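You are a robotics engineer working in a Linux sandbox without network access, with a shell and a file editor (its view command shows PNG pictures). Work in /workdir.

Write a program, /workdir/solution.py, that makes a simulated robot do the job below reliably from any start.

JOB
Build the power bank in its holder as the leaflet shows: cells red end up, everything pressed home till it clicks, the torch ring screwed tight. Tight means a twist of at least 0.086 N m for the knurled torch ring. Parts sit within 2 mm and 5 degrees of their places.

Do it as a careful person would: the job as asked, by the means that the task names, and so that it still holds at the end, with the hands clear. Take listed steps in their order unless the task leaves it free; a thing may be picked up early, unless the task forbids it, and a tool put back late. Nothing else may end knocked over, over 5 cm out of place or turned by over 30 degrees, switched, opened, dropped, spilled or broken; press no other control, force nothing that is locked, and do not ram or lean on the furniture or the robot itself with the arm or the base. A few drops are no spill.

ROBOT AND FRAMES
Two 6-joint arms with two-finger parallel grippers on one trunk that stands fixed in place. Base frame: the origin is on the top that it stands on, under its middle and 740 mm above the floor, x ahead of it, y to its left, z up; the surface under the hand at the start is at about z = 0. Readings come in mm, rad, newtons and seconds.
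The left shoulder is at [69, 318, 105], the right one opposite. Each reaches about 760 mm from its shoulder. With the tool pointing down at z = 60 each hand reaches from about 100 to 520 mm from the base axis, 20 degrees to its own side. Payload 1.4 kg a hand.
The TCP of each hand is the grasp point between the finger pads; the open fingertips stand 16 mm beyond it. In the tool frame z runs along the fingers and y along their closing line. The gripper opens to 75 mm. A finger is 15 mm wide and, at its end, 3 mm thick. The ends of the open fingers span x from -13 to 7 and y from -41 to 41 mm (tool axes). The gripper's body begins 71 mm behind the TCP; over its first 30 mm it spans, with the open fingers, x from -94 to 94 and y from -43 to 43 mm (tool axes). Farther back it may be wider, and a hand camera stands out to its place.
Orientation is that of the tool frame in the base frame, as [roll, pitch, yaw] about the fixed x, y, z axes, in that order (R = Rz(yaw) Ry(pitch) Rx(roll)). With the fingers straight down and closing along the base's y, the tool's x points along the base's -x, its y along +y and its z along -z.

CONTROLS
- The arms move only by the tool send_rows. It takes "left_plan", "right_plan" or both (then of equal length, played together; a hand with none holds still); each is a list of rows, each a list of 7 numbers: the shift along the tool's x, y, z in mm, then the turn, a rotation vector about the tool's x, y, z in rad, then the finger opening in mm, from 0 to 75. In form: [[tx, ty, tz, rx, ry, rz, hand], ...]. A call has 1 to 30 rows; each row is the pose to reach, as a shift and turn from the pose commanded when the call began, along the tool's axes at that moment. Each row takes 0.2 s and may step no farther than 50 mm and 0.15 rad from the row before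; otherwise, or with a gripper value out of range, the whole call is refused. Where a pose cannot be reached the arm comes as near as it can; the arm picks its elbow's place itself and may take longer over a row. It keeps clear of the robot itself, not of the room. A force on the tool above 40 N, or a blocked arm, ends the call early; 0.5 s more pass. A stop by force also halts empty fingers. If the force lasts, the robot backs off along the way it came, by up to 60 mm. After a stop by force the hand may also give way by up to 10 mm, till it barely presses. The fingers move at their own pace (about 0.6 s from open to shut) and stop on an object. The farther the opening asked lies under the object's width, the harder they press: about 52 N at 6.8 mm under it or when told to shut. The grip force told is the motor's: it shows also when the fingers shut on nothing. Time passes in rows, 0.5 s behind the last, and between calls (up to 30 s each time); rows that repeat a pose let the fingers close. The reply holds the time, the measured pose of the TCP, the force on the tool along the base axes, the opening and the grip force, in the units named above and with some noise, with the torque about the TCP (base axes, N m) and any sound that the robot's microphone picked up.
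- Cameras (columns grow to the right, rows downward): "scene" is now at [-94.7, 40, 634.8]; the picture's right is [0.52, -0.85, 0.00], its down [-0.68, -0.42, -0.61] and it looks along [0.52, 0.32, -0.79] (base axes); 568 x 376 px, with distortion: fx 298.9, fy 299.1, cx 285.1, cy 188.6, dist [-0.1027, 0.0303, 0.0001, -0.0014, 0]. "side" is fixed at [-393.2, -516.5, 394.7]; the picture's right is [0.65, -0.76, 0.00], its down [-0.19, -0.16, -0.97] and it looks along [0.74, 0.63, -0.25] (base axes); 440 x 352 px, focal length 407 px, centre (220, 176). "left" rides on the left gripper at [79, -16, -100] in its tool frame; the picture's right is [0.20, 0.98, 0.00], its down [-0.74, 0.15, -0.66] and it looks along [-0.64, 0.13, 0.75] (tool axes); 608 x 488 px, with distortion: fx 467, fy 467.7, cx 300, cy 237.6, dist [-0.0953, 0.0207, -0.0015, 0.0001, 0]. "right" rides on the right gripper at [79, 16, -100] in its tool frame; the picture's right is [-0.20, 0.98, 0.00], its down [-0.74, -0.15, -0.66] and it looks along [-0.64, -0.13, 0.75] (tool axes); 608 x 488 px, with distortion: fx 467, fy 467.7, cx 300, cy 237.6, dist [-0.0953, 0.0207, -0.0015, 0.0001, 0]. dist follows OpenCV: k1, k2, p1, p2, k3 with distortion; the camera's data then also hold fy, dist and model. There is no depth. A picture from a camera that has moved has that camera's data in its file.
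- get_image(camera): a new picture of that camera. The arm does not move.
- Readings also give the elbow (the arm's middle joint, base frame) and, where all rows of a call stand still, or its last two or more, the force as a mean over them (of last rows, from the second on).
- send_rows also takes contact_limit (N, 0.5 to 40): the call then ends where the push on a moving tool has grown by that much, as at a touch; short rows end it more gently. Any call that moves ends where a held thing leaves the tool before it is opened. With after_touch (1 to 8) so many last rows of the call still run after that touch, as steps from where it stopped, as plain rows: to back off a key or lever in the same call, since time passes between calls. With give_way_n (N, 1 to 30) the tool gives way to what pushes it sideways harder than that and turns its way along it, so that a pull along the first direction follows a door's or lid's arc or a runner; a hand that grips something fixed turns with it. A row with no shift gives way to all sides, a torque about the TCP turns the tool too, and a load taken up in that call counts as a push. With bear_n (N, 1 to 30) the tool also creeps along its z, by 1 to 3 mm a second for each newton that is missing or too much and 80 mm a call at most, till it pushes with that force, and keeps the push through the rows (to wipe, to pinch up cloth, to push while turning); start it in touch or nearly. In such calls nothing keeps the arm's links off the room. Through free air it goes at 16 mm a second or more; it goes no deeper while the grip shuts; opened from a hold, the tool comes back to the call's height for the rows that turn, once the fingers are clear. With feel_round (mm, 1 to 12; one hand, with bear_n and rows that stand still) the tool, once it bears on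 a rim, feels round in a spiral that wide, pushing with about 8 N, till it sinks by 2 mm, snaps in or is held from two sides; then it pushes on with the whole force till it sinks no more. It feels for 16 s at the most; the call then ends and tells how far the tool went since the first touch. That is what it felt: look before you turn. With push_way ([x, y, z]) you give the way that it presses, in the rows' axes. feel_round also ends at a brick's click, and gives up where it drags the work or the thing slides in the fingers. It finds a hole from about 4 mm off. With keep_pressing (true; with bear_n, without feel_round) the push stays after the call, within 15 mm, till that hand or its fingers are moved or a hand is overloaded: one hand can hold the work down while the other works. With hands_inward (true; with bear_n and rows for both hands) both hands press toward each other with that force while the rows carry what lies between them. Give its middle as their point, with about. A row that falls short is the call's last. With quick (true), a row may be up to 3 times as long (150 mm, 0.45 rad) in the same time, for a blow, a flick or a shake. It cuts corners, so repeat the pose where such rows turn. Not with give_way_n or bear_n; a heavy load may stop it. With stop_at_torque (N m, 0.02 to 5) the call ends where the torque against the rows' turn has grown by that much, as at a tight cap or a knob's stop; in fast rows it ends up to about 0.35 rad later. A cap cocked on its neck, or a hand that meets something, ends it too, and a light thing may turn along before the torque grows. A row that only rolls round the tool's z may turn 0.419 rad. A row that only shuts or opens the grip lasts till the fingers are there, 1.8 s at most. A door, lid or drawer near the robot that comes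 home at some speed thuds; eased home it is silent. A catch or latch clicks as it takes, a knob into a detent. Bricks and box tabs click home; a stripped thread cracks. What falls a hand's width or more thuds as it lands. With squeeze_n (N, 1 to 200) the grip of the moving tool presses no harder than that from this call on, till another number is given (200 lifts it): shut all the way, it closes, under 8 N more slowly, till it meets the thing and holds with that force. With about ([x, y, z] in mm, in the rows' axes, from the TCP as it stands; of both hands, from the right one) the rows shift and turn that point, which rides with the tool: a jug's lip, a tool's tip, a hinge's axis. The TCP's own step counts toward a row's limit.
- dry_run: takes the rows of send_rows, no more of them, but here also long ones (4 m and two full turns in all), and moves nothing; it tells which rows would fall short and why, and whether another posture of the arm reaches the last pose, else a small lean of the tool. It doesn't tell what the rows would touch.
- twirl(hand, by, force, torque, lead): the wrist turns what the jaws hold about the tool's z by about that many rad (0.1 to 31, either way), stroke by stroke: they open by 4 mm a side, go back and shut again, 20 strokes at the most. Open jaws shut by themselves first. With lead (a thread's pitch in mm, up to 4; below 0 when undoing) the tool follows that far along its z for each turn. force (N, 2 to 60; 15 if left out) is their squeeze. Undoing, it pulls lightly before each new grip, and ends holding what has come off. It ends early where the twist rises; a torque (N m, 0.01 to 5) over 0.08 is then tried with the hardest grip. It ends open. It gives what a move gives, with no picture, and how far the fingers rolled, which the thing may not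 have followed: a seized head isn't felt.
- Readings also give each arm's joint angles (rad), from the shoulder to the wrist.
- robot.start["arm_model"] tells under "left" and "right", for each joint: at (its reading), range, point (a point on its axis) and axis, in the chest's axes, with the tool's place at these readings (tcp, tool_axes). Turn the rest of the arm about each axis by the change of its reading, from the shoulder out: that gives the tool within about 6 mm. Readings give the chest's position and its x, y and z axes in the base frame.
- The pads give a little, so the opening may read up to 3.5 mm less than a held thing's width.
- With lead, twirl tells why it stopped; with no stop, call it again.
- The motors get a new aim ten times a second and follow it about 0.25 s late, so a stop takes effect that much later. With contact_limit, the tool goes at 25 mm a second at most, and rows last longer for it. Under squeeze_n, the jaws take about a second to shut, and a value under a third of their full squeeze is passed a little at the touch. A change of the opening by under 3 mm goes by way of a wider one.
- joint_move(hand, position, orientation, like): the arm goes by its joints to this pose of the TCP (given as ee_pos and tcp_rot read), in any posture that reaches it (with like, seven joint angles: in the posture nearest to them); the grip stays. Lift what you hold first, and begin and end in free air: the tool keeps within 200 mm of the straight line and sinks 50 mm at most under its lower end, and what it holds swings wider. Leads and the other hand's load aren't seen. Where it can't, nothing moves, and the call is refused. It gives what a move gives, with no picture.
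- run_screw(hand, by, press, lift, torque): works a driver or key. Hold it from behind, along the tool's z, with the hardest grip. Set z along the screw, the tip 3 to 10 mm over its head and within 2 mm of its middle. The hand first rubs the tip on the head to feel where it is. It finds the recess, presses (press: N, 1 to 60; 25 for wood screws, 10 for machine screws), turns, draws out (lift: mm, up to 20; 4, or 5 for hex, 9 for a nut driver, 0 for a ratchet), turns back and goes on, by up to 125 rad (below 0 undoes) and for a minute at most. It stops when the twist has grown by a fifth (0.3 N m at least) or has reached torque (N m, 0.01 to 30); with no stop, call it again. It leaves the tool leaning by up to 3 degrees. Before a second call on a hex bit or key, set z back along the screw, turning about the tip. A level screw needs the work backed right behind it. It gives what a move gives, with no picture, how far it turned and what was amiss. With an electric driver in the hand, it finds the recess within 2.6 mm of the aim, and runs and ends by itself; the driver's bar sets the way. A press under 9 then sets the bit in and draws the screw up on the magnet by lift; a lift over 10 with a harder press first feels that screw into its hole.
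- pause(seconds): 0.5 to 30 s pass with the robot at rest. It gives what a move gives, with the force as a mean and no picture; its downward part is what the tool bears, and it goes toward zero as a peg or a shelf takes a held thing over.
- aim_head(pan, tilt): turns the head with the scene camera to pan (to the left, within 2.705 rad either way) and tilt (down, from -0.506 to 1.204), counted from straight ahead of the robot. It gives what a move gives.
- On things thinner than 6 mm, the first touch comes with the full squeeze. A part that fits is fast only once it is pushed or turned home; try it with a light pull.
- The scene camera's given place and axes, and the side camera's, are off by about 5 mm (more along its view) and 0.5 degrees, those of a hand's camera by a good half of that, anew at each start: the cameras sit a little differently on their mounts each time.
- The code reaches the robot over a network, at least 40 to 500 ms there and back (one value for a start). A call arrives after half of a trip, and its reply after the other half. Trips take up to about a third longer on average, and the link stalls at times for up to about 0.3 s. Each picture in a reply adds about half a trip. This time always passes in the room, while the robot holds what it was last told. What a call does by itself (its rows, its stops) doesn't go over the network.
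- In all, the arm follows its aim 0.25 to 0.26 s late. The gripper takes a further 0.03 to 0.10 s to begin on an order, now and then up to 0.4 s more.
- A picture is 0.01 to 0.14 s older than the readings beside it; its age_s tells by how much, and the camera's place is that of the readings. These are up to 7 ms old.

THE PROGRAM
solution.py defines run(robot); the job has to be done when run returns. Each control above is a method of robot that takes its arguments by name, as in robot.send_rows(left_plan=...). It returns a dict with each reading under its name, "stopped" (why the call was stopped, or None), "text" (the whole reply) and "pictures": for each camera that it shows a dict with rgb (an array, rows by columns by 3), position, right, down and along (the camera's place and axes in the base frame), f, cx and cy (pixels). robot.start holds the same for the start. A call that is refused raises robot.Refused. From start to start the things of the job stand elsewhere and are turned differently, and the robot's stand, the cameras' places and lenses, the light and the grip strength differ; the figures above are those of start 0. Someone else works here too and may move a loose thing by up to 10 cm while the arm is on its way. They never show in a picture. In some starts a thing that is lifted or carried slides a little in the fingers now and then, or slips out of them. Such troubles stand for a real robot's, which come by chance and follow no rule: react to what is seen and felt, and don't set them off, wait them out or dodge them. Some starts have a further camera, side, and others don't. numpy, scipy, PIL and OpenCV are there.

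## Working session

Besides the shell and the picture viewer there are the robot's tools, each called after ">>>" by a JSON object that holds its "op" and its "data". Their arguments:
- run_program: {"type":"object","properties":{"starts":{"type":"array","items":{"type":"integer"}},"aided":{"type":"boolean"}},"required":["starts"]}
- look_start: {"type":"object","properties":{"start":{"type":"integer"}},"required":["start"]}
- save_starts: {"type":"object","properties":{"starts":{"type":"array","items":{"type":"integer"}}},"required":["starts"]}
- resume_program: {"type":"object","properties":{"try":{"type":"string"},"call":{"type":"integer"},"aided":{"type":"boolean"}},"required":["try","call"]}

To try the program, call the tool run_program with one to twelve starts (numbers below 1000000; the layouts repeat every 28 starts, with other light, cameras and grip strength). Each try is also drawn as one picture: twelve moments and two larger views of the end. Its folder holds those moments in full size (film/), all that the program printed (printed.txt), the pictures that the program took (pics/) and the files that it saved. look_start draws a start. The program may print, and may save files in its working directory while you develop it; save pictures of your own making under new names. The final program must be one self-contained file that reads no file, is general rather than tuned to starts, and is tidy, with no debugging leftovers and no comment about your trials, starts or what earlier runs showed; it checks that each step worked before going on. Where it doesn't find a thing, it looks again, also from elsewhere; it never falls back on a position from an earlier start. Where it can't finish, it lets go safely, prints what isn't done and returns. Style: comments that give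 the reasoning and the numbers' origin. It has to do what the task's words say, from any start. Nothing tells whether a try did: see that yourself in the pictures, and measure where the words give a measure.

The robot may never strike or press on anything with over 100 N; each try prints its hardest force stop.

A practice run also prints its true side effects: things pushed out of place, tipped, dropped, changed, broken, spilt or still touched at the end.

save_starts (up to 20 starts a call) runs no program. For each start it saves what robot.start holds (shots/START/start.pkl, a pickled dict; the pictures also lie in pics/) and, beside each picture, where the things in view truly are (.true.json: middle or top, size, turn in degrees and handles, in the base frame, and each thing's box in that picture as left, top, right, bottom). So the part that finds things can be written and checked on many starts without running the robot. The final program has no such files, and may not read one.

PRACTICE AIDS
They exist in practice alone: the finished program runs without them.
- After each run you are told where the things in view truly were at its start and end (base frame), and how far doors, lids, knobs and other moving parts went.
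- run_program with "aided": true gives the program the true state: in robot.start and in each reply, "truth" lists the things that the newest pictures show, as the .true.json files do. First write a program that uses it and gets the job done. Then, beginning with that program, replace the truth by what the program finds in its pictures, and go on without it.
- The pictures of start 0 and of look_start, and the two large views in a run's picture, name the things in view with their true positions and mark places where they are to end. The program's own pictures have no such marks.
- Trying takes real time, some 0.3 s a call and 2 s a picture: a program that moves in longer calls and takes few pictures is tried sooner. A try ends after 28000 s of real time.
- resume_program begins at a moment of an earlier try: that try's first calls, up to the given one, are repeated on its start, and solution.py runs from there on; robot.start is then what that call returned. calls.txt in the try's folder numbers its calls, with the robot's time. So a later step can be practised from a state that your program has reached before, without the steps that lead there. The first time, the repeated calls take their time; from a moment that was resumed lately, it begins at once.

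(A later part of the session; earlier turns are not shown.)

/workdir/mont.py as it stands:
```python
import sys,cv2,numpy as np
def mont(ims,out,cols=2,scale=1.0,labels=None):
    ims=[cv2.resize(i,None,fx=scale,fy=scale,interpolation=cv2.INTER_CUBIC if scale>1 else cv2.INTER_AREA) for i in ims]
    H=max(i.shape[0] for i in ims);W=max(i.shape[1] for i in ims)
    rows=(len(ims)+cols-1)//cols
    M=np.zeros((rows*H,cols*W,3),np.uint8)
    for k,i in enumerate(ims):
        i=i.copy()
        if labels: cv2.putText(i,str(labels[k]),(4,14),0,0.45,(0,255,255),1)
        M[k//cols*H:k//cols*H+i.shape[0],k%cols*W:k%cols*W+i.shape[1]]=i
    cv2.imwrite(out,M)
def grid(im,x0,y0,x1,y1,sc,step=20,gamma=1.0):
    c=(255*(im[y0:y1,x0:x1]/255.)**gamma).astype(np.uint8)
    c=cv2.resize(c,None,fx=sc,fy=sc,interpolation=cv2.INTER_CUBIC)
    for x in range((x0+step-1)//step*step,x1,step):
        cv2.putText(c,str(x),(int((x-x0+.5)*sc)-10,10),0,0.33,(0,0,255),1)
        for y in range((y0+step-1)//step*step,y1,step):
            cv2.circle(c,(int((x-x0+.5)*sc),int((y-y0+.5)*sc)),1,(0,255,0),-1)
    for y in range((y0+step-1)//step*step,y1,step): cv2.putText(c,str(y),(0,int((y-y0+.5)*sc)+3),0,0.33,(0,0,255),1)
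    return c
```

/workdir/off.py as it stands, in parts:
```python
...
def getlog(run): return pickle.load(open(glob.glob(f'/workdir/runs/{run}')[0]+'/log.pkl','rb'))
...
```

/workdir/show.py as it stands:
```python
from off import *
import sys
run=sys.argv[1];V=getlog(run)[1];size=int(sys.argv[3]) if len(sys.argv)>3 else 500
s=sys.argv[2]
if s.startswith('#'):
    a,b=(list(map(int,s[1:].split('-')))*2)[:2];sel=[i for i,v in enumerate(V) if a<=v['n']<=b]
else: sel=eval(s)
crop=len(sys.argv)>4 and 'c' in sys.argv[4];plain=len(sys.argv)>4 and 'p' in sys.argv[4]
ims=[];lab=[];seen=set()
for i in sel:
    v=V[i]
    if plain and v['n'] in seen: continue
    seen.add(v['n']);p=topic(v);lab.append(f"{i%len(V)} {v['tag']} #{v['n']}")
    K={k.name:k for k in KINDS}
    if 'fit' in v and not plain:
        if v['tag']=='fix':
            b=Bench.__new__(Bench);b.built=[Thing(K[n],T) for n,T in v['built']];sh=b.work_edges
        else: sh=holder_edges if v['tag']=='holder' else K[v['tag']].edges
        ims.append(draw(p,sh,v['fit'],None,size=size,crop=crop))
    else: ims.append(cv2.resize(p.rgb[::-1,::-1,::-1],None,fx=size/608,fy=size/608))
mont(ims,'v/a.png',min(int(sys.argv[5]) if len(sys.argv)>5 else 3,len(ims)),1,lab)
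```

```bash
cd /workdir && grep -v '^ *\(dry\|call\)' runs/036_start15/log.txt | cut -c1-200 | head -70; ls runs/036_start15 runs/036_start15/pics | head -30
```

```text
holder? [320.02 436.33   0.     0.     0.    89.67] 0.53 0.74
holder? [ 452.38 -224.68    0.      0.      0.      6.55] 0.36 0.3
holder? [452.05 600.2    0.     0.     0.    81.39] 0.35 0.31
holder? [ 306.72 -147.58    0.      0.      0.     -1.75] 0.28 0.29
cal 0.86 1.0 124 [-4.62 15.77 -9.11  4.3  -0.65 -0.93]
cal 0.81 1.0 102 [-1.21  1.6  -0.57  0.69 -0.4   0.03]
cal 0.77 1.0 140 [ 0.63  0.68 -0.32  0.11 -0.08 -0.02]
cal 0.86 1.0 129 [-1.87  0.5   0.26  0.02  0.11  0.07]
cal 0.88 1.0 123 [ 0.31 -0.19 -0.44  0.1  -0.04  0.06]
cal 0.97 1.0 132 [ 0.14  0.68  0.01 -0.03  0.31  0.11]
cal 0.96 1.0 123 [ 0.79  0.18  0.27 -0.17 -0.26  0.  ]
cal 0.9 1.0 112 [ 0.07 -1.43  0.05 -0.24 -0.21 -0.1 ]
errors left [-0.6  0.2 -0.  -0.4 -0.4 -0.1 -0.3  0.4 -0.5 -0.8 -1.   0.4  0.2 -0.4  0.4 -0.2  0.3 -0.1 -0.1 -0.2 -0.3 -0.1 -0.5 -0.1 -0.   1.6 -1.7  0.2  0.1 -0.1] [316.94 433.29   0.     0.     0.   
 surveyed [1, 1, 1, 1, 1, 1, 1, 2, 10, 0, 1, 1]
=== refl t 162.4 call 99
   # 100 dry_run {'left hand would fall short': "row 13, 14, 17, 18, 19, 20, 21, 23 (row 13: the arm would meet the robot's body; short by 10.0 mm and 0.017 rad; no clear posture reaches the last pose
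   # 101 dry_run {'left hand would fall short': "row 19, 24, 25, 26, 27 (row 19: the arm would meet the robot's body; short by 12.0 mm and 0.017 rad; no clear posture reaches the last pose from here; 
   # 102 dry_run {'left hand would fall short': "row 10, 11, 12, 13, 14, 15, 16, 17, 18, 19, 20, 21, 22, 23 (row 10: the arm would meet the robot's body; short by 28.0 mm and 0.052 rad; no clear postu
   # 103 dry_run {'left hand would fall short': "row 12, 13, 14, 15, 16, 17, 18, 19, 20, 21, 22, 23, 24, 25, 26 (row 12: the arm would meet the robot's body; short by 20.0 mm and 0.035 rad; no clear p
   # 104 dry_run {'left hand would fall short': "row 11, 12, 13, 14, 15, 16, 17, 18, 19, 20, 21, 22, 23, 24 (row 11: the arm would meet the robot's body; short by 11.0 mm and 0.035 rad; no clear postu
   # 105 dry_run {'left hand would fall short': "row 11, 12, 13, 14, 15, 16, 17, 18, 19, 20, 21, 22, 23, 24, 25, 26, 27, 28, 29 (row 11: the arm would meet the robot's body; short by 10.0 mm and 0.017
   # 106 dry_run {'left hand would fall short': "row 9, 10, 11, 12, 13, 14, 15, 16, 17, 18, 19, 20, 21, 22, 23 (row 9: the arm would meet the robot's body; short by 13.0 mm and 0.035 rad; no clear pos
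   # 107 dry_run {'left hand would fall short': "row 11, 12, 13, 14, 15, 16, 17, 18, 19, 20, 21, 22, 23, 24, 25, 26 (row 11: the arm would meet the robot's body; short by 5.0 mm and 0.017 rad; no clea
   # 108 dry_run {'left hand would fall short': "row 18, 19, 21 (row 18: the arm would meet the robot's body; short by 4.0 mm and 0.0 rad; another posture of the arm reaches the last pose)"}
   # 109 dry_run {'left hand would fall short': "row 24, 25 (row 24: the arm would meet the robot's body; short by 4.0 mm and 0.0 rad; another posture of the arm reaches the last pose)"}
   # 110 dry_run {'left hand would fall short': "row 11, 12, 13, 14, 15, 16, 17, 18, 19, 20, 21, 22, 23, 24 (row 11: the arm would meet the robot's body; short by 16.0 mm and 0.052 rad; no clear postu
   # 111 dry_run {'left hand would fall short': "row 10, 11, 12, 13, 14, 15, 16, 17, 18, 19, 20, 21, 22, 23, 24, 25, 26, 27, 28, 29 (row 10: the arm would meet the robot's body; short by 14.0 mm and 0
   # 112 dry_run {'left hand would fall short': "row 10, 11, 12, 13, 14, 15, 16, 17, 18, 19, 20, 21, 22, 23, 24 (row 10: the arm would meet the robot's body; short by 14.0 mm and 0.052 rad; no clear p
   # 113 dry_run {'left hand would fall short': "row 11, 12, 13, 14, 15, 16, 17, 18, 19, 20, 21, 22, 23, 24, 25, 26 (row 11: the arm would meet the robot's body; short by 6.0 mm and 0.017 rad; no clea
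   # 114 dry_run {'left hand would fall short': "row 12, 13, 14, 15, 16, 17, 18, 19, 20, 21, 22 (row 12: the arm would meet the robot's body; short by 13.0 mm and 0.017 rad; no clear posture reaches t
   # 115 dry_run {'left hand would fall short': "row 20, 21, 22, 23, 24, 25, 26, 27, 28, 29 (row 20: the arm would meet the robot's body; short by 13.0 mm and 0.017 rad; no clear posture reaches the l
   # 116 dry_run {'left hand would fall short': "row 15, 16, 17, 18, 19, 20, 21, 22, 23, 24, 25 (row 15: the arm would meet the robot's body; short by 30.0 mm and 0.07 rad; no clear posture reaches th
   # 117 dry_run {'left hand would fall short': "row 13, 16, 17, 18, 19, 20, 21, 22, 23, 24, 25, 26, 27, 28, 29 (row 13: the arm would meet the robot's body; short by 13.0 mm and 0.035 rad; no clear p
   # 118 dry_run {'left hand would fall short': "row 16, 17, 18, 19, 20, 21, 22 (row 16: the arm would meet the robot's body; short by 3.0 mm and 0.0 rad; another posture of the arm reaches the last p
   # 119 dry_run {'left hand would fall short': "row 19, 20, 21, 22, 23 (row 19: the arm would meet the robot's body; short by 23.0 mm and 0.0 rad; another posture of the arm reaches the last pose)"}
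   # 120 dry_run {'left hand would fall short': "row 12, 13, 14, 15, 16, 17, 18, 19, 20, 21, 22, 23, 24, 25 (row 12: the arm would meet the robot's body; short by 18.0 mm and 0.087 rad; no clear postu
   # 121 dry_run {'left hand would fall short': "row 12, 13, 14, 15, 16, 17, 18, 19, 20, 21, 22, 23, 24, 25, 26 (row 12: the arm would meet the robot's body; short by 17.0 mm and 0.07 rad; no clear po
   # 122 dry_run {'left hand would fall short': "row 14, 15, 16, 17, 18, 19, 20, 21, 22, 23, 24 (row 14: the arm would meet the robot's body; short by 20.0 mm and 0.035 rad; no clear posture reaches t
   # 123 dry_run {'left hand would fall short': "row 12, 13, 14, 15, 20, 21, 22, 23, 24, 25, 26, 27, 28, 29 (row 12: the arm would meet the robot's body; short by 7.0 mm and 0.035 rad; no clear postur
   # 124 dry_run {'left hand would fall short': "row 9, 10, 11, 12, 13, 14, 15, 16, 17, 18, 19, 20, 21, 22 (row 9: the arm would meet the robot's body; short by 12.0 mm and 0.035 rad; no clear posture
   # 125 dry_run {'left hand would fall short': "row 14, 15, 16, 17, 18, 19, 20, 21, 22, 23, 24, 25, 26, 27, 28 (row 14: the arm would meet the robot's body; short by 10.0 mm and 0.052 rad; no clear p
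   # 126 dry_run {'left hand would fall short': "row 13, 14, 15, 16, 17, 18, 19, 20, 21, 22 (row 13: the arm would meet the robot's body; short by 18.0 mm and 0.0 rad; no clear posture reaches the las
   # 127 dry_run {'left hand would fall short': "row 20, 21, 22, 23, 24, 25, 26, 27, 28, 29 (row 20: the arm would meet the robot's body; short by 15.0 mm and 0.0 rad; no clear posture reaches the las
   # 128 dry_run {'left hand would fall short': "row 12, 13, 14, 15, 16, 17, 18, 19, 20, 21, 22, 23, 24, 25, 26 (row 12: the arm would meet the robot's body; short by 8.0 mm and 0.035 rad; no clear po
   # 129 dry_run {'left hand would fall short': "row 12, 13, 14, 15, 16, 17, 18, 19, 20, 21, 22, 23, 24, 25, 26, 27, 28, 29 (row 12: the arm would meet the robot's body; short by 12.0 mm and 0.087 rad
   # 130 dry_run {'left hand would fall short': "row 17, 18, 19, 20, 21, 22, 23, 24, 25, 26, 27 (row 17: the arm would meet the robot's body; short by 23.0 mm and 0.035 rad; no clear posture reaches t
   # 131 dry_run {'left hand would fall short': "row 20, 21, 22, 23, 24, 25, 26, 27, 28, 29 (row 20: the arm would meet the robot's body; short by 22.0 mm and 0.035 rad; no clear posture reaches the l
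   # 132 dry_run {'left hand would fall short': "row 12, 13, 14, 15, 16, 17, 18, 19, 20, 21, 22, 23, 24, 25 (row 12: the arm would meet the robot's body; short by 23.0 mm and 0.122 rad; no clear postu
   # 133 dry_run {'left hand would fall short': "row 11, 12, 13, 14, 15, 16, 17, 18, 19, 20, 21, 22, 23, 24, 25, 26, 27, 28, 29 (row 11: the arm would meet the robot's body; short by 22.0 mm and 0.105
   # 134 dry_run {'left hand would fall short': "row 15, 16, 17, 18, 19, 20, 21, 22, 23 (row 15: the arm would meet the robot's body; short by 19.0 mm and 0.0 rad; no clear posture reaches the last po
   # 135 dry_run {'left hand would fall short': "row 21, 22, 23, 24, 25, 26, 27, 28, 29 (row 21: the arm would meet the robot's body; short by 20.0 mm and 0.0 rad; no clear posture reaches the last po
   # 136 dry_run {'left hand would fall short': "row 14, 17, 18, 19, 20, 21, 22, 23, 24, 25, 26, 27 (row 14: the arm would meet the robot's body; short by 4.0 mm and 0.017 rad; no clear posture reache
   # 137 dry_run {'left hand would fall short': "row 17, 18, 19, 20, 21, 22, 23, 24, 25, 26, 27, 28, 29 (row 17: the arm would meet the robot's body; short by 13.0 mm and 0.105 rad; no clear posture r
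   # 138 dry_run {'left hand would fall short': "row 11, 12, 13, 14, 15, 16, 17, 18, 19, 20, 21, 22, 23, 24 (row 11: the arm would meet the robot's body; short by 26.0 mm and 0.122 rad; no clear postu
   # 139 dry_run {'left hand would fall short': "row 14, 15, 16, 17, 18, 19, 20, 21, 22, 23, 24, 25, 26, 27, 28, 29 (row 14: the arm would meet the robot's body; short by 7.0 mm and 0.035 rad; no clea
   # 140 dry_run {'left hand would fall short': "row 13, 14, 15, 16, 17, 18, 19, 20, 21, 22, 23, 24, 25, 26 (row 13: the arm would meet the robot's body; short by 4.0 mm and 0.017 rad; no clear postur
   # 141 dry_run {'left hand would fall short': "row 10, 12, 13, 16, 17, 18, 19, 20, 21, 22, 23, 24, 25, 26, 27, 28, 29 (row 10: the arm would meet the robot's body; short by 3.0 mm and 0.017 rad; no 
   # 142 dry_run {'left hand would fall short': "row 18, 19, 20, 21, 22, 23, 24, 25, 26, 27 (row 18: the arm would meet the robot's body; short by 23.0 mm and 0.052 rad; no clear posture reaches the l
   # 143 dry_run {'left hand would fall short': "row 21, 22, 23, 24, 25, 26, 27, 28, 29 (row 21: the arm would meet the robot's body; short by 43.0 mm and 0.087 rad; no clear posture reaches the last 
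   # 144 dry_run {'left hand would fall short': "row 15, 16, 17, 18, 19, 20, 21, 22, 23, 24, 25 (row 15: the arm would meet the robot's body; short by 20.0 mm and 0.035 rad; no clear posture reaches t
   # 145 dry_run {'left hand would fall short': "row 20, 21, 22, 23, 24, 25, 26, 27, 28, 29 (row 20: the arm would meet the robot's body; short by 40.0 mm and 0.087 rad; no clear posture reaches the l
   # 146 dry_run {'left hand would fall short': "row 12, 13, 14, 15, 16, 17, 18, 19, 20, 21, 22 (row 12: the arm would meet the robot's body; short by 11.0 mm and 0.017 rad; no clear posture reaches t
   # 147 dry_run {'left hand would fall short': "row 19, 20, 21, 22, 23, 24, 25, 26, 27, 28, 29 (row 19: the arm would meet the robot's body; short by 9.0 mm and 0.017 rad; no clear posture reaches th
   # 148 dry_run {'left hand would fall short': "row 12, 13, 14, 15, 16, 17, 18, 19, 20, 21, 22, 23, 24, 25, 26 (row 12: the arm would meet the robot's body; short by 21.0 mm and 0.122 rad; no clear p
   # 149 dry_run {'left hand would fall short': "row 14, 15, 16, 17, 18, 19, 20, 21, 22, 23, 24, 25, 26, 27, 28, 29 (row 14: the arm would meet the robot's body; short by 7.0 mm and 0.052 rad; no clea
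   # 150 dry_run {'left hand would fall short': "row 12, 13, 14, 15, 16, 17, 18, 19, 20, 21, 22 (row 12: the arm would meet the robot's body; short by 13.0 mm and 0.0 rad; no clear posture reaches the
   # 151 dry_run {'left hand would fall short': "row 16, 17, 18, 19, 20, 21, 22, 23, 24, 25, 26 (row 16: the arm would meet the robot's body; short by 11.0 mm and 0.0 rad; no clear posture reaches the
   # 152 dry_run {'left hand would fall short': "row 19, 20, 21, 22, 23, 24, 25, 26, 27, 28, 29 (row 19: the arm would meet the robot's body; short by 10.0 mm and 0.017 rad; no clear posture reaches t
   # 153 dry_run {'left hand would fall short': "row 20, 21, 22, 23, 24, 25, 26, 27, 28, 29 (row 20: the arm would meet the robot's body; short by 10.0 mm and 0.017 rad; no clear posture reaches the l
   # 154 dry_run {'left hand would fall short': "row 12, 13, 14, 15, 16, 17, 18, 19, 20, 21, 22, 23, 24, 25, 26 (row 12: the arm would meet the robot's body; short by 17.0 mm and 0.105 rad; no clear p
runs/036_start15:
calls.txt
film
film.png
log.pkl
log.txt
pics
printed.txt
solution.py
things.pkl

runs/036_start15/pics:
000_left.json
000_left.png
000_right.json
000_right.png
000_scene.json
000_scene.png
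000_side.json
000_side.png
005_left.json
005_left.png
010_right.json
010_right.png
012_scene.json
012_scene.png
016_left.json
016_left.png
019_left.json
019_left.png
```

```bash
cd /workdir && grep -v 'dry_run' runs/036_start15/log.txt | sed -n 15,60p | cut -c1-170; python -c "
from off import *
V=getlog('036_start15')[1]
print([(i,v['tag'][:4],v['n']) for i,v in enumerate(V) if v['n']>99][:45])"
```

```text
=== refl t 162.4 call 99
 inspect True [145.11 343.88  -1.92   0.33  -0.5   -0.04] moved [ 1.8  -1.96  0.09] things 21
 make way reflector
 inspect True [145.44 343.98  -0.4    0.14   0.13  -0.  ] moved [0.32 0.1  1.52] things 21
 grip 5.9 left [-6.4   0.    7.36  0.   20.    0.  ] 36.0 q [ 31.78  -1.53  48.13 -23.17  -2.83  11.95]
 close 0.88 70 [-1.19  0.98  0.13 -0.13  0.58  0.  ]
  down [-1.3  -1.07  5.63]
 table -0.08312468023726893 -0.34598972408446826
 lined 0 [-0.68  0.9  -0.31]
 at [-0.2  -1.25 -0.8   0.06 -0.25 -0.31]
 held 0.94 51 [ 0.28  0.11 -0.    0.    0.02 -0.  ] 18.2
 held 0.74 40 [ 0.03 -0.01  0.    0.01  0.01  0.  ] 18.2
  down [-1.12 -0.43 -0.79]
  down [-1.45 -0.13  2.29]
  down [-1.74  0.13  5.25]
 put down [-1.93  0.27 -0.77  0.02  0.35 -0.01] [216.94 393.29   0.     0.     0.     0.  ] []
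 inspect False [215.02 393.57  -0.77   0.02   0.35  -0.01] moved [0. 0. 0.] things 20
 surveyed [1]
 inspect False [216.16 394.55  -0.88   0.21  -0.55  -0.  ] moved [0. 0. 0.] things 21
 inspect False [152.04 700.07  16.44   5.04   1.63  -0.  ] moved [0. 0. 0.] things 20
 surveyed [1]
 inspect False [221.   675.52  38.65   1.51  -1.45   0.26] moved [0. 0. 0.] things 20
 surveyed [1]
 inspect False [214.64 397.35   1.07   1.88  -2.19   0.01] moved [0. 0. 0.] things 21
 inspect False [220.29 675.92  37.12   3.07  -3.77  -1.13] moved [0. 0. 0.] things 20
 surveyed [1]
 inspect False [213.28 398.72   2.43   1.77  -0.32   0.09] moved [0. 0. 0.] things 21
 inspect False [150.53 700.24  16.17   4.11   0.79   0.2 ] moved [0. 0. 0.] things 21
 inspect False [218.19 678.49  34.95   7.51   8.3   -1.87] moved [0. 0. 0.] things 20
TROUBLE the reflector could not be picked up [('persist', 2213), ('cycle', 2297), ('fetch', 1928)]
 surveyed [1]
 inspect False [215.64 398.68   7.56   5.15   2.34  -0.02] moved [0. 0. 0.] things 21
 inspect False [151.18 696.85  17.78   3.16   1.6    0.01] moved [0. 0. 0.] things 20
 surveyed [1]
 inspect False [220.02 676.84  35.38   7.5    4.33   0.81] moved [0. 0. 0.] things 21
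 surveyed [1]
 inspect False [214.21 398.02   1.84   2.29  -1.01  -0.01] moved [0. 0. 0.] things 21
 inspect False [150.99 696.16  18.4    3.8    1.25  -0.01] moved [0. 0. 0.] things 20
 surveyed [1]
 inspect False [219.41 676.37  35.71   6.25   4.27   0.38] moved [0. 0. 0.] things 20
 surveyed [1]
 inspect False [214.37 397.4    1.39   1.93  -1.07  -0.  ] moved [0. 0. 0.] things 22
 inspect False [150.74 701.76  15.94   4.08   2.08  -0.17] moved [0. 0. 0.] things 22
 inspect False [220.97 677.37  36.71   5.5   -6.1   -1.6 ] moved [0. 0. 0.] things 21
 surveyed [1]
 inspect False [214.1  396.97   0.61   1.4   -0.9    0.01] moved [0. 0. 0.] things 22
[(29, 'refl', 162), (30, 'refl', 205), (31, 'refl', 212), (32, 'refl', 219), (33, 'refl', 222), (34, 'down', 222), (35, 'refl', 231), (36, 'surv', 234), (37, 'refl', 238), (38, 'refl', 242), (39, 'surv', 245), (40, 'surv', 248), (41, 'refl', 252), (42, 'surv', 255), (43, 'surv', 258), (44, 'surv', 262), (45, 'refl', 266), (46, 'refl', 270), (47, 'surv', 273), (48, 'surv', 276), (49, 'surv', 280), (50, 'refl', 284), (51, 'refl', 288), (52, 'refl', 292), (53, 'surv', 295), (54, 'refl', 299), (55, 'refl', 303), (56, 'surv', 306), (57, 'surv', 309), (58, 'refl', 313), (59, 'surv', 316), (60, 'surv', 319), (61, 'surv', 323), (62, 'refl', 327), (63, 'refl', 331), (64, 'surv', 334), (65, 'surv', 337), (66, 'refl', 341), (67, 'surv', 344), (68, 'surv', 347), (69, 'surv', 351), (70, 'refl', 355), (71, 'refl', 359), (72, 'refl', 363), (73, 'surv', 366)]
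```

```bash
cd /workdir && cat src/45_move.py; sed -n 60,189p src/20_cam.py
```

```text
# ----------------------------------------------------------------------------
# Moving one arm.
# ----------------------------------------------------------------------------
TIP = shift(2, 0, 16.6)  # the fingers' lowest point, with which they press
PARKED = np.array([0, -50, 5, -60, 0, 0]) * DEG  # leaning back, out of the scene camera's view and the other arm's way
WRIST = shift(-44, 0, -240)  # the end of the forearm, in the tool's frame
# The gripper's body (as the task gives it), its camera and its wrist, as points in the tool's frame.
BODY = np.array([(x, y, z) for y in range(-44, 45, 11) for x, z in [(x, -71) for x in range(-94, 17, 11)]
                 + [(-94, -86), (-94, -101), (16, -86), (30, -100), (45, -100), (58, -98), (70, -95), (82, -91), (94, -86), (105, -105), (75, -135)]]
                + [(-44 + 42 * np.cos(a), 42 * np.sin(a), z) for a in np.arange(16) * np.pi / 8 for z in (-120, -140, -165, -190)])


@functools.lru_cache(maxsize=None)
def hand_points(opening):
    """The body and the fingers at this opening, so densely that no cell fits between the points."""
    outline = np.vstack([FINGER[0], HEEL, FINGER[2:], FINGER[0] + (0, 14, 0), HEEL + (0, 3, 0), FINGER_ROOT])
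    pairs = ((1, 0), (7, 6), (7, 3), (2, 4), (3, 4), (4, 5), (5, 10), (0, 9), (6, 10))
    points = np.vstack([np.linspace(outline[a], outline[b], 7) for a, b in pairs]) + (0, opening / 2, 0)
    return np.vstack([BODY, points, points * (1, -1, 1)])


class Trouble(Exception):
    """A step did not go as planned."""


class NotFound(Trouble):
    """A thing was sought everywhere in vain."""


class Arm:
    # How far a joint's aim has to lie beyond it before friction lets it follow (measured by stepping to and fro).
    STICK = np.array([0.45, 0.7, 0.6, 0.66, 0.62, 0.55]) * DEG
    # How far a motor reads ahead of its link while it pulls, as the hand's camera shows.
    WIND_UP = np.array([0.14, 0, 0, 0.15, 0.11, 0.04]) * DEG
    STIFFNESS = np.array([90, 90, 90, 10, 10, 10])  # N m per rad, measured by pressing on the holder

    def __init__(self, robot, hand):
        self.robot, self.hand = robot, hand
        self.model = ArmModel(hand)
        self.clicked = False  # whether a part was heard to snap home
        self.aim = None  # the joints of the commanded pose
        self.astray = True  # whether the commanded pose is only roughly known, as after a stop
        self.read(robot.start)
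        self.opening = OPEN
        self.aloft_opening = None  # a height, and the opening that the fingers are to take when they get there
        self.lags = []  # of each free move: the joints, the way each went last, and how far it stayed behind its aim
        self.local = np.eye(4)  # what the last pictures of the work add to the model
        self.sure = None  # the inverse covariance of that
        self.thing, self.held, self.girth = None, None, 0  # what the fingers hold, its pose in the tool's frame, and its width there
        self.view = None  # the last picture of that, with it masked

    def read(self, reply, swung=0):
        """Takes the joints from both their own readings and the tool's, which are rounded apart.
        swung is the way in which the first joint has just been turned."""
        self.reply = reply
        q = read_joints(reply, self.hand)
        tool, J = jacobian(self.hand, q)
        JW = J.T @ spread(0.18, 0.18, 0.18, 0.04, 0.04, 0.04)
        q += np.linalg.solve(JW @ J + np.eye(6) / (0.04 * DEG) ** 2, JW @ to_vec(inv(tool) @ read_pose(reply, self.hand)))
        if not self.astray:
            q -= self.WIND_UP * np.r_[swung, np.tanh((self.aim - q)[1:] / (0.5 * DEG))]
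            if not swung:  # its motor bears no weight and wanders in the play, while the arm stays put
                q[0] = np.clip(self.q[0], q[0] - 0.25 * DEG, q[0] + 0.25 * DEG)
        self.q = q
        self.width = reply[self.hand + "_grip_width"]
        self.clicked |= any(word in str(reply.get("heard")) for word in ("snap", "click"))

    @property
    def pose(self):
        return self.local @ self.model.tool(self.q)

    @property
    def load(self):
        """The hand and what it holds, as points in the tool's frame."""
        return np.vstack([hand_points(self.opening)] + ([apply(self.held, self.thing.kind.corners)] if self.thing else []))

    @property
    def lowest(self):
        """The height of the lowest of those points."""
        return apply(self.pose, self.load)[:, 2].min()

    def friction(self, q):
        """For each joint near the posture q: the lead of its aim that makes up for its weight, and the lead that
        overcomes its friction. Fitted to the moves so far, near and recent ones counting most."""
        if not self.lags:
            return np.zeros(6), self.STICK
        at, way, lag = np.array(self.lags[-80:]).transpose(1, 0, 2)
        near = 0.02 + np.exp(-(((at - q) / [1.5, 0.25, 0.25, 0.3, 0.3, 0.6]) ** 2).sum(1) / 2)
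        weight = (near * 0.96 ** np.arange(len(near))[::-1])[:, None] * abs(way)
        n, cross = weight.sum(0), (weight * way).sum(0)
        a, b = (weight * (lag - way * self.STICK)).sum(0), (weight * (way * lag - self.STICK)).sum(0)
        det = (n + 0.3) * (n + 1) - cross ** 2
        return (a * (n + 1) - b * cross) / det, self.STICK + (b * (n + 0.3) - a * cross) / det

    def room(self, T):
        return self.model.rooms(inv(self.local) @ T).min()

    def joints(self, T):
        if self.room(T) < 0.015:
            raise Trouble("a pose is out of reach")
        return self.model.joints(inv(self.local) @ T)

    def learn_aim(self, rise=0.0):
        """Rows count from the commanded pose, which is not told; a joint_move to where the tool is sets it."""
        T = shift(z=rise) @ tool_at(self.hand, self.q + self.friction(self.q)[0])
        self.read(self.robot.joint_move(hand=self.hand, position=T[:3, 3].tolist(),
                                        orientation=Rotation.from_matrix(T[:3, :3]).as_euler("xyz").tolist(),
                                        like=list(self.reply[self.hand + "_joint angles"])))
        self.aim, self.astray = joints_for(self.hand, T), False

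    def rows(self, aims):
        origin, rows, last = inv(tool_at(self.hand, self.aim)), [], np.zeros(3)
        for q in aims:
            v = to_vec(origin @ tool_at(self.hand, q))
            beyond = v[3:] * (1 - 2 * np.pi / max(np.linalg.norm(v[3:]), 1e-9))  # the same turn, counted past a half turn
            last = v[3:] if np.linalg.norm(last) < 2 else min(v[3:], beyond, key=lambda w: np.linalg.norm(w - last))
            rows.append([*v[:3].tolist(), *last.tolist(), float(self.opening)])
        return {self.hand + "_plan": rows}

    def send(self, aims, swung=0, **options):
        """Plays joint aims, one a row."""
        for first in range(0, len(aims), 30):
            plan = self.rows(aims[first:first + 30])
            for q, row in zip(aims[first:], *plan.values()):
                if self.aloft_opening and (self.model.tool(q) @ TIP)[2, 3] > self.aloft_opening[0]:
                    self.opening, self.aloft_opening = self.aloft_opening[1], None
                row[6] = float(self.opening)
            reply = self.robot.send_rows(**plan, **options)
            self.aim = aims[first:first + 30][-1]
            self.read(reply, swung)
            stopped = reply["stopped"] or next((key for key in reply if "out of reach" in key), None)
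            if stopped:
                self.aim, self.astray = self.q, True
                raise Trouble("the arm was stopped: " + str(stopped))

    def allows(self, path, then=()):
        """Whether the robot, which keeps clear of itself, would follow this path and then take these postures."""
        picked = np.unique(np.linspace(0, len(path) - 1, 22).round().astype(int))
        try:
            return not any("fall short" in key for key in self.robot.dry_run(**self.rows([path[i] for i in picked] + list(then))))
        except self.robot.Refused:
            return False

    def steps(self, a, path, pace=1.0):
        """Splits a path of joint angles into rows; at pace 1 they keep under the limits of 50 mm and 0.15 rad
        by what the friction's lead may add. Nor do the shoulder and the elbow turn faster than that."""
        rows = []
        for b in path:
            poses = [tool_at(self.hand, a + (b - a) * t) for t in np.linspace(0, 1, 7)]
            moves = np.array([to_vec(inv(T) @ U) for T, U in zip(poses, poses[1:])])
            longest = max(np.linalg.norm(moves[:, :3], axis=1).max() / 44, np.linalg.norm(moves[:, 3:], axis=1).max() / 0.135)
            count = int(max(6 * longest, abs(b - a)[1:3].max() / 0.135) / pace) + 1
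            rows += [a + (b - a) * i / count for i in range(1, count + 1)]
            a = b
        return rows

    def follow(self, path, pace=1.0, free=True, bear=0.0):
        """Moves through a list of joint readings, each joint's aim leading it by what its friction takes.
        free says that the tool touches nothing, so that the friction can be learnt from the move;
        bear is a force with which the fingertips press down meanwhile. Gives how far each joint fell short."""
        rows = np.array(self.steps(self.q, path, pace))
        moves = np.diff(np.vstack([self.q, rows]), axis=0)
        ways = np.sign(moves) * (abs(moves) > 1e-4)
        for before, way in zip(ways, ways[1:]):  # a joint that has arrived keeps half its lead, so its play stays taken up
            way += 0.5 * np.sign(before) * (way == 0)
        rest, stick = self.friction(rows[-1])
        slack = rows + rest + ([bear * self.per_newton(q, TIP) for q in rows] if bear else 0)
        aims = list(slack + ways * stick)
        if abs(moves[-1]).max() > 0.03:  # ease out, lest the arm overshoot
            aims.insert(-1, aims[-1] - 0.25 * moves[-1])
        if len(aims) == 1:  # the robot ignores steps under a millimetre, so take a run-up within the friction
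            aims.insert(0, slack[0] - moves[0] - 0.3 * ways[0] * stick)
        last = aims[-1]
        aims += [last] * 2 + [slack[-1] + 0.45 * np.sign(ways[-1]) * stick]  # wait for the arm, then slacken so that it cannot creep
        self.send(self.steps(self.aim, aims, 1.09), np.sign(ways[-1, 0]))
        off = (tool_at(self.hand, self.q) - tool_at(self.hand, rows[-1]))[:3, 3]
        if free and self.lowest < 125 and np.linalg.norm([*off[:2], max(off[2], 0)]) > 11:  # in free air it ends within 8 mm
            raise Trouble("something is in the hand's way")
        if free:
            self.lags.append((self.q, np.trunc(ways[-1]), last - np.clip(self.q, rows[-1] - 0.6 * DEG, rows[-1] + 0.6 * DEG)))
        LOG[-1][3]['follow'] = (rows[-1], self.q, moves[-1], last - rows[-1], self.hand, free)  #D
        return rows[-1] - self.q

    def straight(self, *poses, **options):
        """Moves along straight lines through these true poses."""
        path, T = [], self.pose
        for U in poses:
            v = to_vec(inv(T) @ U)
            count = int(np.linalg.norm(v[:3]) / 20) + 1
            path += [self.joints(T @ from_vec(v * i / count)) for i in range(1, count + 1)]
            T = U
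        self.follow(path, **options)

    def outward(self, T):
        """The level way from the arm's base to the tool, and the distance."""
        way = (T[:3, 3] - ARM_BASE[self.hand]) * (1, 1, 0)
        return way / np.linalg.norm(way), np.linalg.norm(way)

    def leaning(self, T, pivot=None):
        """The joints for a pose on the way. Where the arm cannot hold it, the fingers lean outward till it can:
        about a pivot that rides on the tool, or else so that the wrist keeps its distance from the arm's base."""
        way = self.outward(T @ WRIST)[0]
        lean = from_vec([0, 0, 0, *np.cross(way, (0, 0, 2 * DEG))])
        for _ in range(40):
            if self.model.rooms(T)[1:4].min() > 0.05:
                return np.clip(self.model.joints(T), JOINT_LOW + 0.03, JOINT_HIGH - 0.03)
            centre = shift(*(T if pivot is None else T @ pivot)[:3, 3])
            T = centre @ lean @ inv(centre) @ T
            if pivot is None:
                T = shift(*way * np.clip(170 - self.outward(T @ WRIST)[1], 0, 12)) @ T
        raise Trouble("a pose on the way is out of reach")

    def aloft(self, q, height, load):
        """The joints q, raised if need be till the hand and its load (points in the tool's frame) clear this height."""
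        for _ in range(3):
            T = self.model.tool(q)
            rise = height - apply(T, load)[:, 2].min()
            if rise > 1:
                q = self.leaning(shift(z=rise) @ T)
        return q

    def way_up(self, q, height, load, swing):
        """Straight up from q. Before a swing the hand also comes within 400 mm of its base,
        where it passes what stands at the back of the table."""
        low = apply(self.model.tool(q), load)[:, 2].min()
        path = [q]
        for z in np.linspace(low, height, int(max(height - low, 0) / 22) + 2)[1:] if low < height - 1 else ():
            path.append(self.aloft(path[-1], z, load))
        path += path[-1:] * 2 * (len(path) > 1)  # the arm trails its aim, and would cut the corner
        T = self.model.tool(path[-1])
        way, reach = self.outward(T)
        if swing and low < height + 100 and reach > 400:
            path += [self.aloft(self.leaning(shift(*way * (400 - reach) * t) @ T), height + 20, load) for t in (0.5, 1)]
        return path

    def rise(self, height, pace):
        """Goes up till the hand and its load clear this height. Next to the robot it may have to slant outward on the way."""
        T, left = self.model.tool(self.q), height - self.lowest
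        if left > 1:
            way, rises = self.outward(T)[0], np.linspace(0, left, int(left / 14) + 2)[1:]
            for slant in (0, 0.3, 0.6, 1, 1.6, 0):
                path = [self.leaning(shift(*way * slant * max(0, z - 8)) @ shift(z=z) @ T) for z in rises]
                if self.outward(T)[1] > 350 or self.allows(path):
                    break
            self.follow(path, pace, free=False)

    def route(self, goal, height, start=None):
        """A path to the joints goal: up, across above this height, and down."""
        start, load = self.q if start is None else start, self.load
        swing = apart(self.model.tool(goal), self.model.tool(start)) > 80
        up, down = self.way_up(start, height, load, swing), self.way_up(goal, height, load, swing)
        across = [self.aloft(q, height, load) for q in self.steps(up[-1], [down[-1]], 0.9)]
        return up[1:] + across + down[-2::-1]

    def clear_route(self, goal, height, then=()):
        """A path to the joints goal that the robot allows, as well as the postures after it; else None.
        Where the robot itself is in the way, the wrist turns straight ahead of the arm."""
        path = self.route(goal, height)
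        if self.allows(path, then):
            return path
        ends = [self.aloft(q, height + 70 * (self.thing is not None), TIP[None, :3, 3]) for q in (self.q, goal)]
        if max(abs(q[0]) for q in ends) > 0.7:
            ends = [np.r_[np.clip(q[0], -0.7, 0.7), q[1:]] for q in ends]
            path = self.route(ends[0], height) + self.route(ends[1], height, ends[0]) + self.route(goal, height, ends[1])
            if self.allows(path, then):
                return path
        return None

    def can_reach(self, postures, opening, height):
        before, self.opening = self.opening, opening
        path = self.clear_route(postures[0], height, postures[1:])
        self.opening = before
        return path is not None

    def travel(self, goal, height, opening=None):
        """Goes to the joints goal, and sets the fingers to an opening once they are up. Tells whether there was a way."""
        path = self.clear_route(goal, height)
        if path:
            self.local, self.sure = np.eye(4), None
            self.aloft_opening = None if opening is None else (height - 12, opening)
            self.follow(path)
        return bool(path)

    def above(self, T, height):
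        """The joints from which the shoulder alone lowers the tool by that height to the pose T."""
        return self.joints(T) - np.eye(6)[1] * height / (self.outward(T)[1] - 20)

    def need(self, point, goal):
        """What the shoulder and the wrist's joints must do to bring a frame that rides on the tool to goal (place and yaw),
        and how far off it lands (x, y, yaw) by the shoulder alone."""
        level = inv(goal) @ shift(*goal[:3, 3])
        q, free, kept = self.q.copy(), [1, 3, 4, 5], [0, 1, 2, 5]
        for _ in range(3):
            at = self.model.tool(q) @ point @ level
            J = self.model.slopes(q, at)[kept, 6:12]
            q[free] += np.linalg.solve(J[:, free], to_vec(inv(self.local @ at) @ goal @ level)[kept])
        return q - self.q, (J[:, 3:] @ (q - self.q)[3:])[[0, 1, 3]]

    def nudge(self, need, **options):
        """Moves some joints a little, while friction holds the others still."""
        self.follow([self.q + need], 0.12, **options)

    def line_up(self, point, goal, within, yaw_within):
        """Trims the wrist till the shoulder alone would bring the point to its goal."""
        for tries in range(5):
            need, off = self.need(point, goal)
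            if np.hypot(*off[:2]) < within + 0.06 * tries and abs(off[2]) < yaw_within:
                break
            self.nudge(np.where(abs(need) > [9, 9, 9, within / 450, within / 320, 0.7 * yaw_within], need, 0))
        log(" lined", tries, off * [1, 1, 57.3])  #D

    def lower(self, point, goal, within=0.4, tries=1, **options):
        """Lowers the point to its goal's height by the shoulder alone, which keeps it on a known arc."""
        for _ in range(tries):
            self.nudge(self.need(point, goal)[0] * np.eye(6)[1], **options)
            if abs((self.pose @ point)[2, 3] - goal[2, 3]) < within:
                break

    def per_newton(self, q, point):
        """How far each joint's aim has to lie beyond it for a point of the tool to press straight down with 1 N."""
        return -self.model.slopes(q, shift(*(self.model.tool(q) @ point)[:3, 3]))[2, 6:12] / 1000 / self.STIFFNESS

    def push(self, force, point, travel):
        """Presses straight down with a point of the tool, which is expected to sink by travel, and eases off to 2 N.
        Each joint's aim is set beyond it by just what gives its share of the force, so that the soft wrist
        neither folds nor shoves sideways."""
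        end = self.joints(shift(z=-max(travel, 0)) @ self.pose)
        rest, stick = self.friction(end)
        lead = rest + stick * np.clip((end - self.q) / (0.5 * DEG), -1, 1)
        per_newton = self.per_newton(end, point)
        aims = [self.q + lead + t * (end - self.q + force * per_newton) for t in np.arange(1, 6) / 5]
        aims += [aims[-1]] * 3 + [end + rest + f * per_newton for f in (force / 2, 2)]
        self.send(self.steps(self.aim, aims))

    def touch_down(self, poses, force=0):
        """Goes down through these poses till the tool stays 3.5 mm above one, and eases off to this force there."""
        for T in poses:
            self.straight(T, pace=0.12, free=False)
            log("  down", (self.pose - T)[:3, 3])  #D
            if (self.pose - T)[2, 3] > 3.5:
                break
        self.push(force, TIP, 0)

    def twist(self, torque):
        """Twists clockwise with this torque (N m), by setting the last joint's aim just so far beyond it.
        Gives what is left of the torque once the joint has followed as far as it can."""
        rest, stick = self.friction(self.q)
        start, lead = self.q + rest, np.eye(6)[5] * (torque / self.STIFFNESS[5] + np.sign(torque) * stick[5])
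        self.send([start - share * lead for share in (0.3, 0.6, 1, 1, 1)])
        return torque - self.STIFFNESS[5] * (start - rest - self.q)[5]

    def grip(self, opening, **options):
        self.opening = opening
        self.send([self.aim], **options)

    def let_go(self, wider):
        self.thing = None
        self.grip(self.girth + wider)

    def look(self):
        """A picture of the hand's camera, placed by the model, with the fingers masked."""
        picture = Picture(self.robot.get_image(camera=self.hand)["pictures"][self.hand])
        picture.pose = self.pose @ self.model.mount
        picture.clear[round(0.83 * picture.height):] = False  # the gripper's rails
        for side in ((1, 1, 1), (1, -1, 1)):
            corners = (np.vstack([FINGER, FINGER_ROOT]) + (0, self.width / 2, 0)) * side
            for piece in ([0, 1, 2, 3, 4], [0, 4, 5, 6, 7, 8]):
                blot(picture, apply(inv(self.model.mount), corners[piece]), 4)
        return picture
# An edge is an array with a row for each point on it: the point (3), the edge's way (3), a way that leads
# from its inner side to its outer (3), and weights (3) that sum the logarithms of red, green and blue
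# to a value that falls by 1 or more from the inner side to the outer. Zero weights take any contrast.
def line(a, b, out, colour, count):
    a, b = np.array(a, float), np.array(b, float)
    points = a + (np.arange(count)[:, None] + 0.5) / count * (b - a)
    return np.c_[points, np.tile(np.r_[(b - a) / np.linalg.norm(b - a), out, colour], (count, 1))]


def circle(x, y, z, radius, colour, count, middle=0.0, span=2 * np.pi):
    a = middle + span * ((np.arange(count) + 0.5) / count - 0.5)
    c, s, o = np.cos(a), np.sin(a), np.zeros(count)
    return np.c_[x + radius * c, y + radius * s, z + o, -s, c, o, c, s, o, np.tile(colour, (count, 1))]


def sides(length, width, corner):
    """A rectangle's four sides without the rounded corners: ends, outward way and a count of points."""
    for out, half, across, count in (((1, 0), length / 2, width / 2, 12), ((-1, 0), length / 2, width / 2, 12),
                                     ((0, 1), width / 2, length / 2, 24), ((0, -1), width / 2, length / 2, 24)):
        out = np.array(out, float)
        along = np.array([-out[1], out[0]]) * (across - corner)
        yield out * half - along, out * half + along, out, count


def box_outline(eye, length, width, low, high, corner, colour):
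    """The outline of a box as the eye sees it: the foot of the near sides and the top of the far ones."""
    edges = []
    for a, b, out, count in sides(length, width, corner):
        z = low if (eye[:2] - a) @ out > 0 else high
        if z is not None:
            edges.append(line((*a, z), (*b, z), (*out, 0), colour, count))
    return edges


def hidden(eye, points, low, high):
    """Which points the box from corner low to corner high hides from the eye."""
    d = points - eye
    d = np.where(abs(d) < 1e-9, 1e-9, d)
    a, b = (np.array(low) - eye) / d, (np.array(high) - eye) / d
    enter, leave = np.minimum(a, b).max(-1), np.maximum(a, b).min(-1)
    return (enter < leave) & (enter < 1) & (leave > 0)


def moved(T, shape, eye):
    """The edges of a shape that has the pose T."""
    edges, R = shape(apply(inv(T), eye)), T[:3, :3]
    return np.c_[apply(T, edges[:, :3]), edges[:, 3:6] @ R.T, edges[:, 6:9] @ R.T, edges[:, 9:]]


def find_edges(picture, edges, T, reach):
    """Looks across each edge point, reach pixels either way. T takes the points to the camera's frame.

    Gives the points that were found, the picture's normal at each, the place along it where the
    edge lies, and the number of points in sight."""
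    P = apply(T, edges[:, :3])
    uv = picture.project(P)
    way = picture.project(P + 0.2 * edges[:, 3:6] @ T[:3, :3].T) - uv
    out = picture.project(P + 0.2 * edges[:, 6:9] @ T[:3, :3].T) - uv
    normal = np.c_[-way[:, 1], way[:, 0]] / (np.linalg.norm(way, axis=1, keepdims=True) + 1e-9)
    normal *= np.where((normal * out).sum(1) < 0, -1, 1)[:, None]
    seen = picture.sees(uv, 4) & (P[:, 2] > 30)
    edges, uv, normal = edges[seen], uv[seen], normal[seen]
    if not len(edges):
        return edges[:, :3], normal, np.zeros(0), 0
    steps = np.arange(-np.ceil(reach) - 2, np.ceil(reach) + 2.1, 0.5)
    across = uv[:, None] + steps[:, None] * normal[:, None]
    rgb = sample(picture.smooth, across)
    # The place of an edge comes from the plain values, as the lens blurs those evenly; its kind from the logarithms.
    slope = np.linalg.norm(rgb[:, 2:] - rgb[:, :-2], axis=2)
    before, here, after = slope[:, 2:-4], slope[:, 3:-3], slope[:, 4:-2]
    log = np.log(rgb + 12)
    fall = log[:, :-8] - log[:, 8:]
    score = np.where(edges[:, 9:].any(1)[:, None], (fall * edges[:, None, 9:]).sum(2), 3 * np.linalg.norm(fall, axis=2))
    at = steps[4:-4] + 0.25 * (after - before) / np.maximum(2 * here - before - after, 1e-3)
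    good = (here >= before) & (here > after) & (here > 2) & (score > 0.3) & picture.sees(across[:, 4:-4])
    merit = np.where(good, np.minimum(score, 1.2) * here ** 0.25 * (1 - 0.5 * (steps[4:-4] / (reach + 1)) ** 2), 0)
    best = merit.argmax(1)
    found = good.any(1)
    place = (uv * normal).sum(1) + at[np.arange(len(at)), best]
    return edges[found, :3], normal[found], place[found], len(edges)


class Fit:
    """A thing's pose in the camera's frame, as its edges in one picture give it.

    shape(eye) lists the edges; prior is the inverse covariance of the guess, in the thing's axes.
    info is the same for what the picture alone tells, share the part of the edge points in sight that fit."""

    def __init__(self, picture, shape, guess, prior, reaches=(8, 5, 3, 2), start=None):
        T = guess if start is None else start
        self.share, self.count, self.info, self.pull = 0.0, 0, np.zeros((6, 6)), np.zeros(6)
        for reach in reaches:
            points, normal, place, in_sight = find_edges(picture, shape(inv(T)[:3, 3]), T, reach)
            if len(points) < 6:
                self.share, self.count = 0.0, 0
                break
            for width in (reach, 0.7 * reach, 0.5 * reach, 0.5 * reach):
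                P = apply(T, points)
                uv = picture.project(P)
                miss = place - (uv * normal).sum(1)
                # What a millimetre along each of the thing's axes does to the point, across its edge.
                slope = np.stack([((picture.project(P + 0.01 * T[:3, k]) - uv) * normal).sum(1) * 100
                                  for k in range(3)], 1)
                J = np.c_[slope, np.cross(points, slope)]
                weight = np.clip(1 - (miss / (width + 0.3)) ** 2, 0, 1) ** 2 / EDGE_NOISE ** 2
                self.info, self.pull = (J.T * weight) @ J, J.T @ (weight * miss)
                step = np.linalg.solve(self.info + prior, self.pull + prior @ to_vec(inv(T) @ guess))
                self.pull = self.pull - self.info @ step
                T = T @ from_vec(step)
            fits = abs(miss) < 0.9
            self.count, self.share = int(fits.sum()), fits.sum() / in_sight
            self.points, self.normal, self.place = points[fits], normal[fits], place[fits]
        self.pose = T


def best_fit(picture, shape, guess, prior, reaches, offsets=((0, 0, 0),)):
    """The best of the fits that begin with each of these reaches, at each of these offsets from the guess."""
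    return max((Fit(picture, shape, guess, prior, [reach] + [less for less in (20, 14, 8, 5, 3, 2) if less < reach], guess @ shift(*offset))
                for offset in offsets for reach in reaches), key=lambda fit: fit.count)


def around(step, count=1):
    """Level offsets on a square grid, the nearest first."""
    return sorted(itertools.product(np.arange(-count, count + 1) * step, repeat=2), key=np.linalg.norm)


def spread(*sigmas):
    """The inverse covariance for these standard deviations: three in mm, three in degrees."""
    return np.diag(1 / (np.array(sigmas) * [1, 1, 1, DEG, DEG, DEG]) ** 2)
```

```bash
cd /workdir && python show.py 036_start15 "[30,35,37]" 500 && cp v/a.png v/b.png && python show.py 036_start15 "[29,30,35,37,45,50]" 300 c 6
```

```text
(no output)
```

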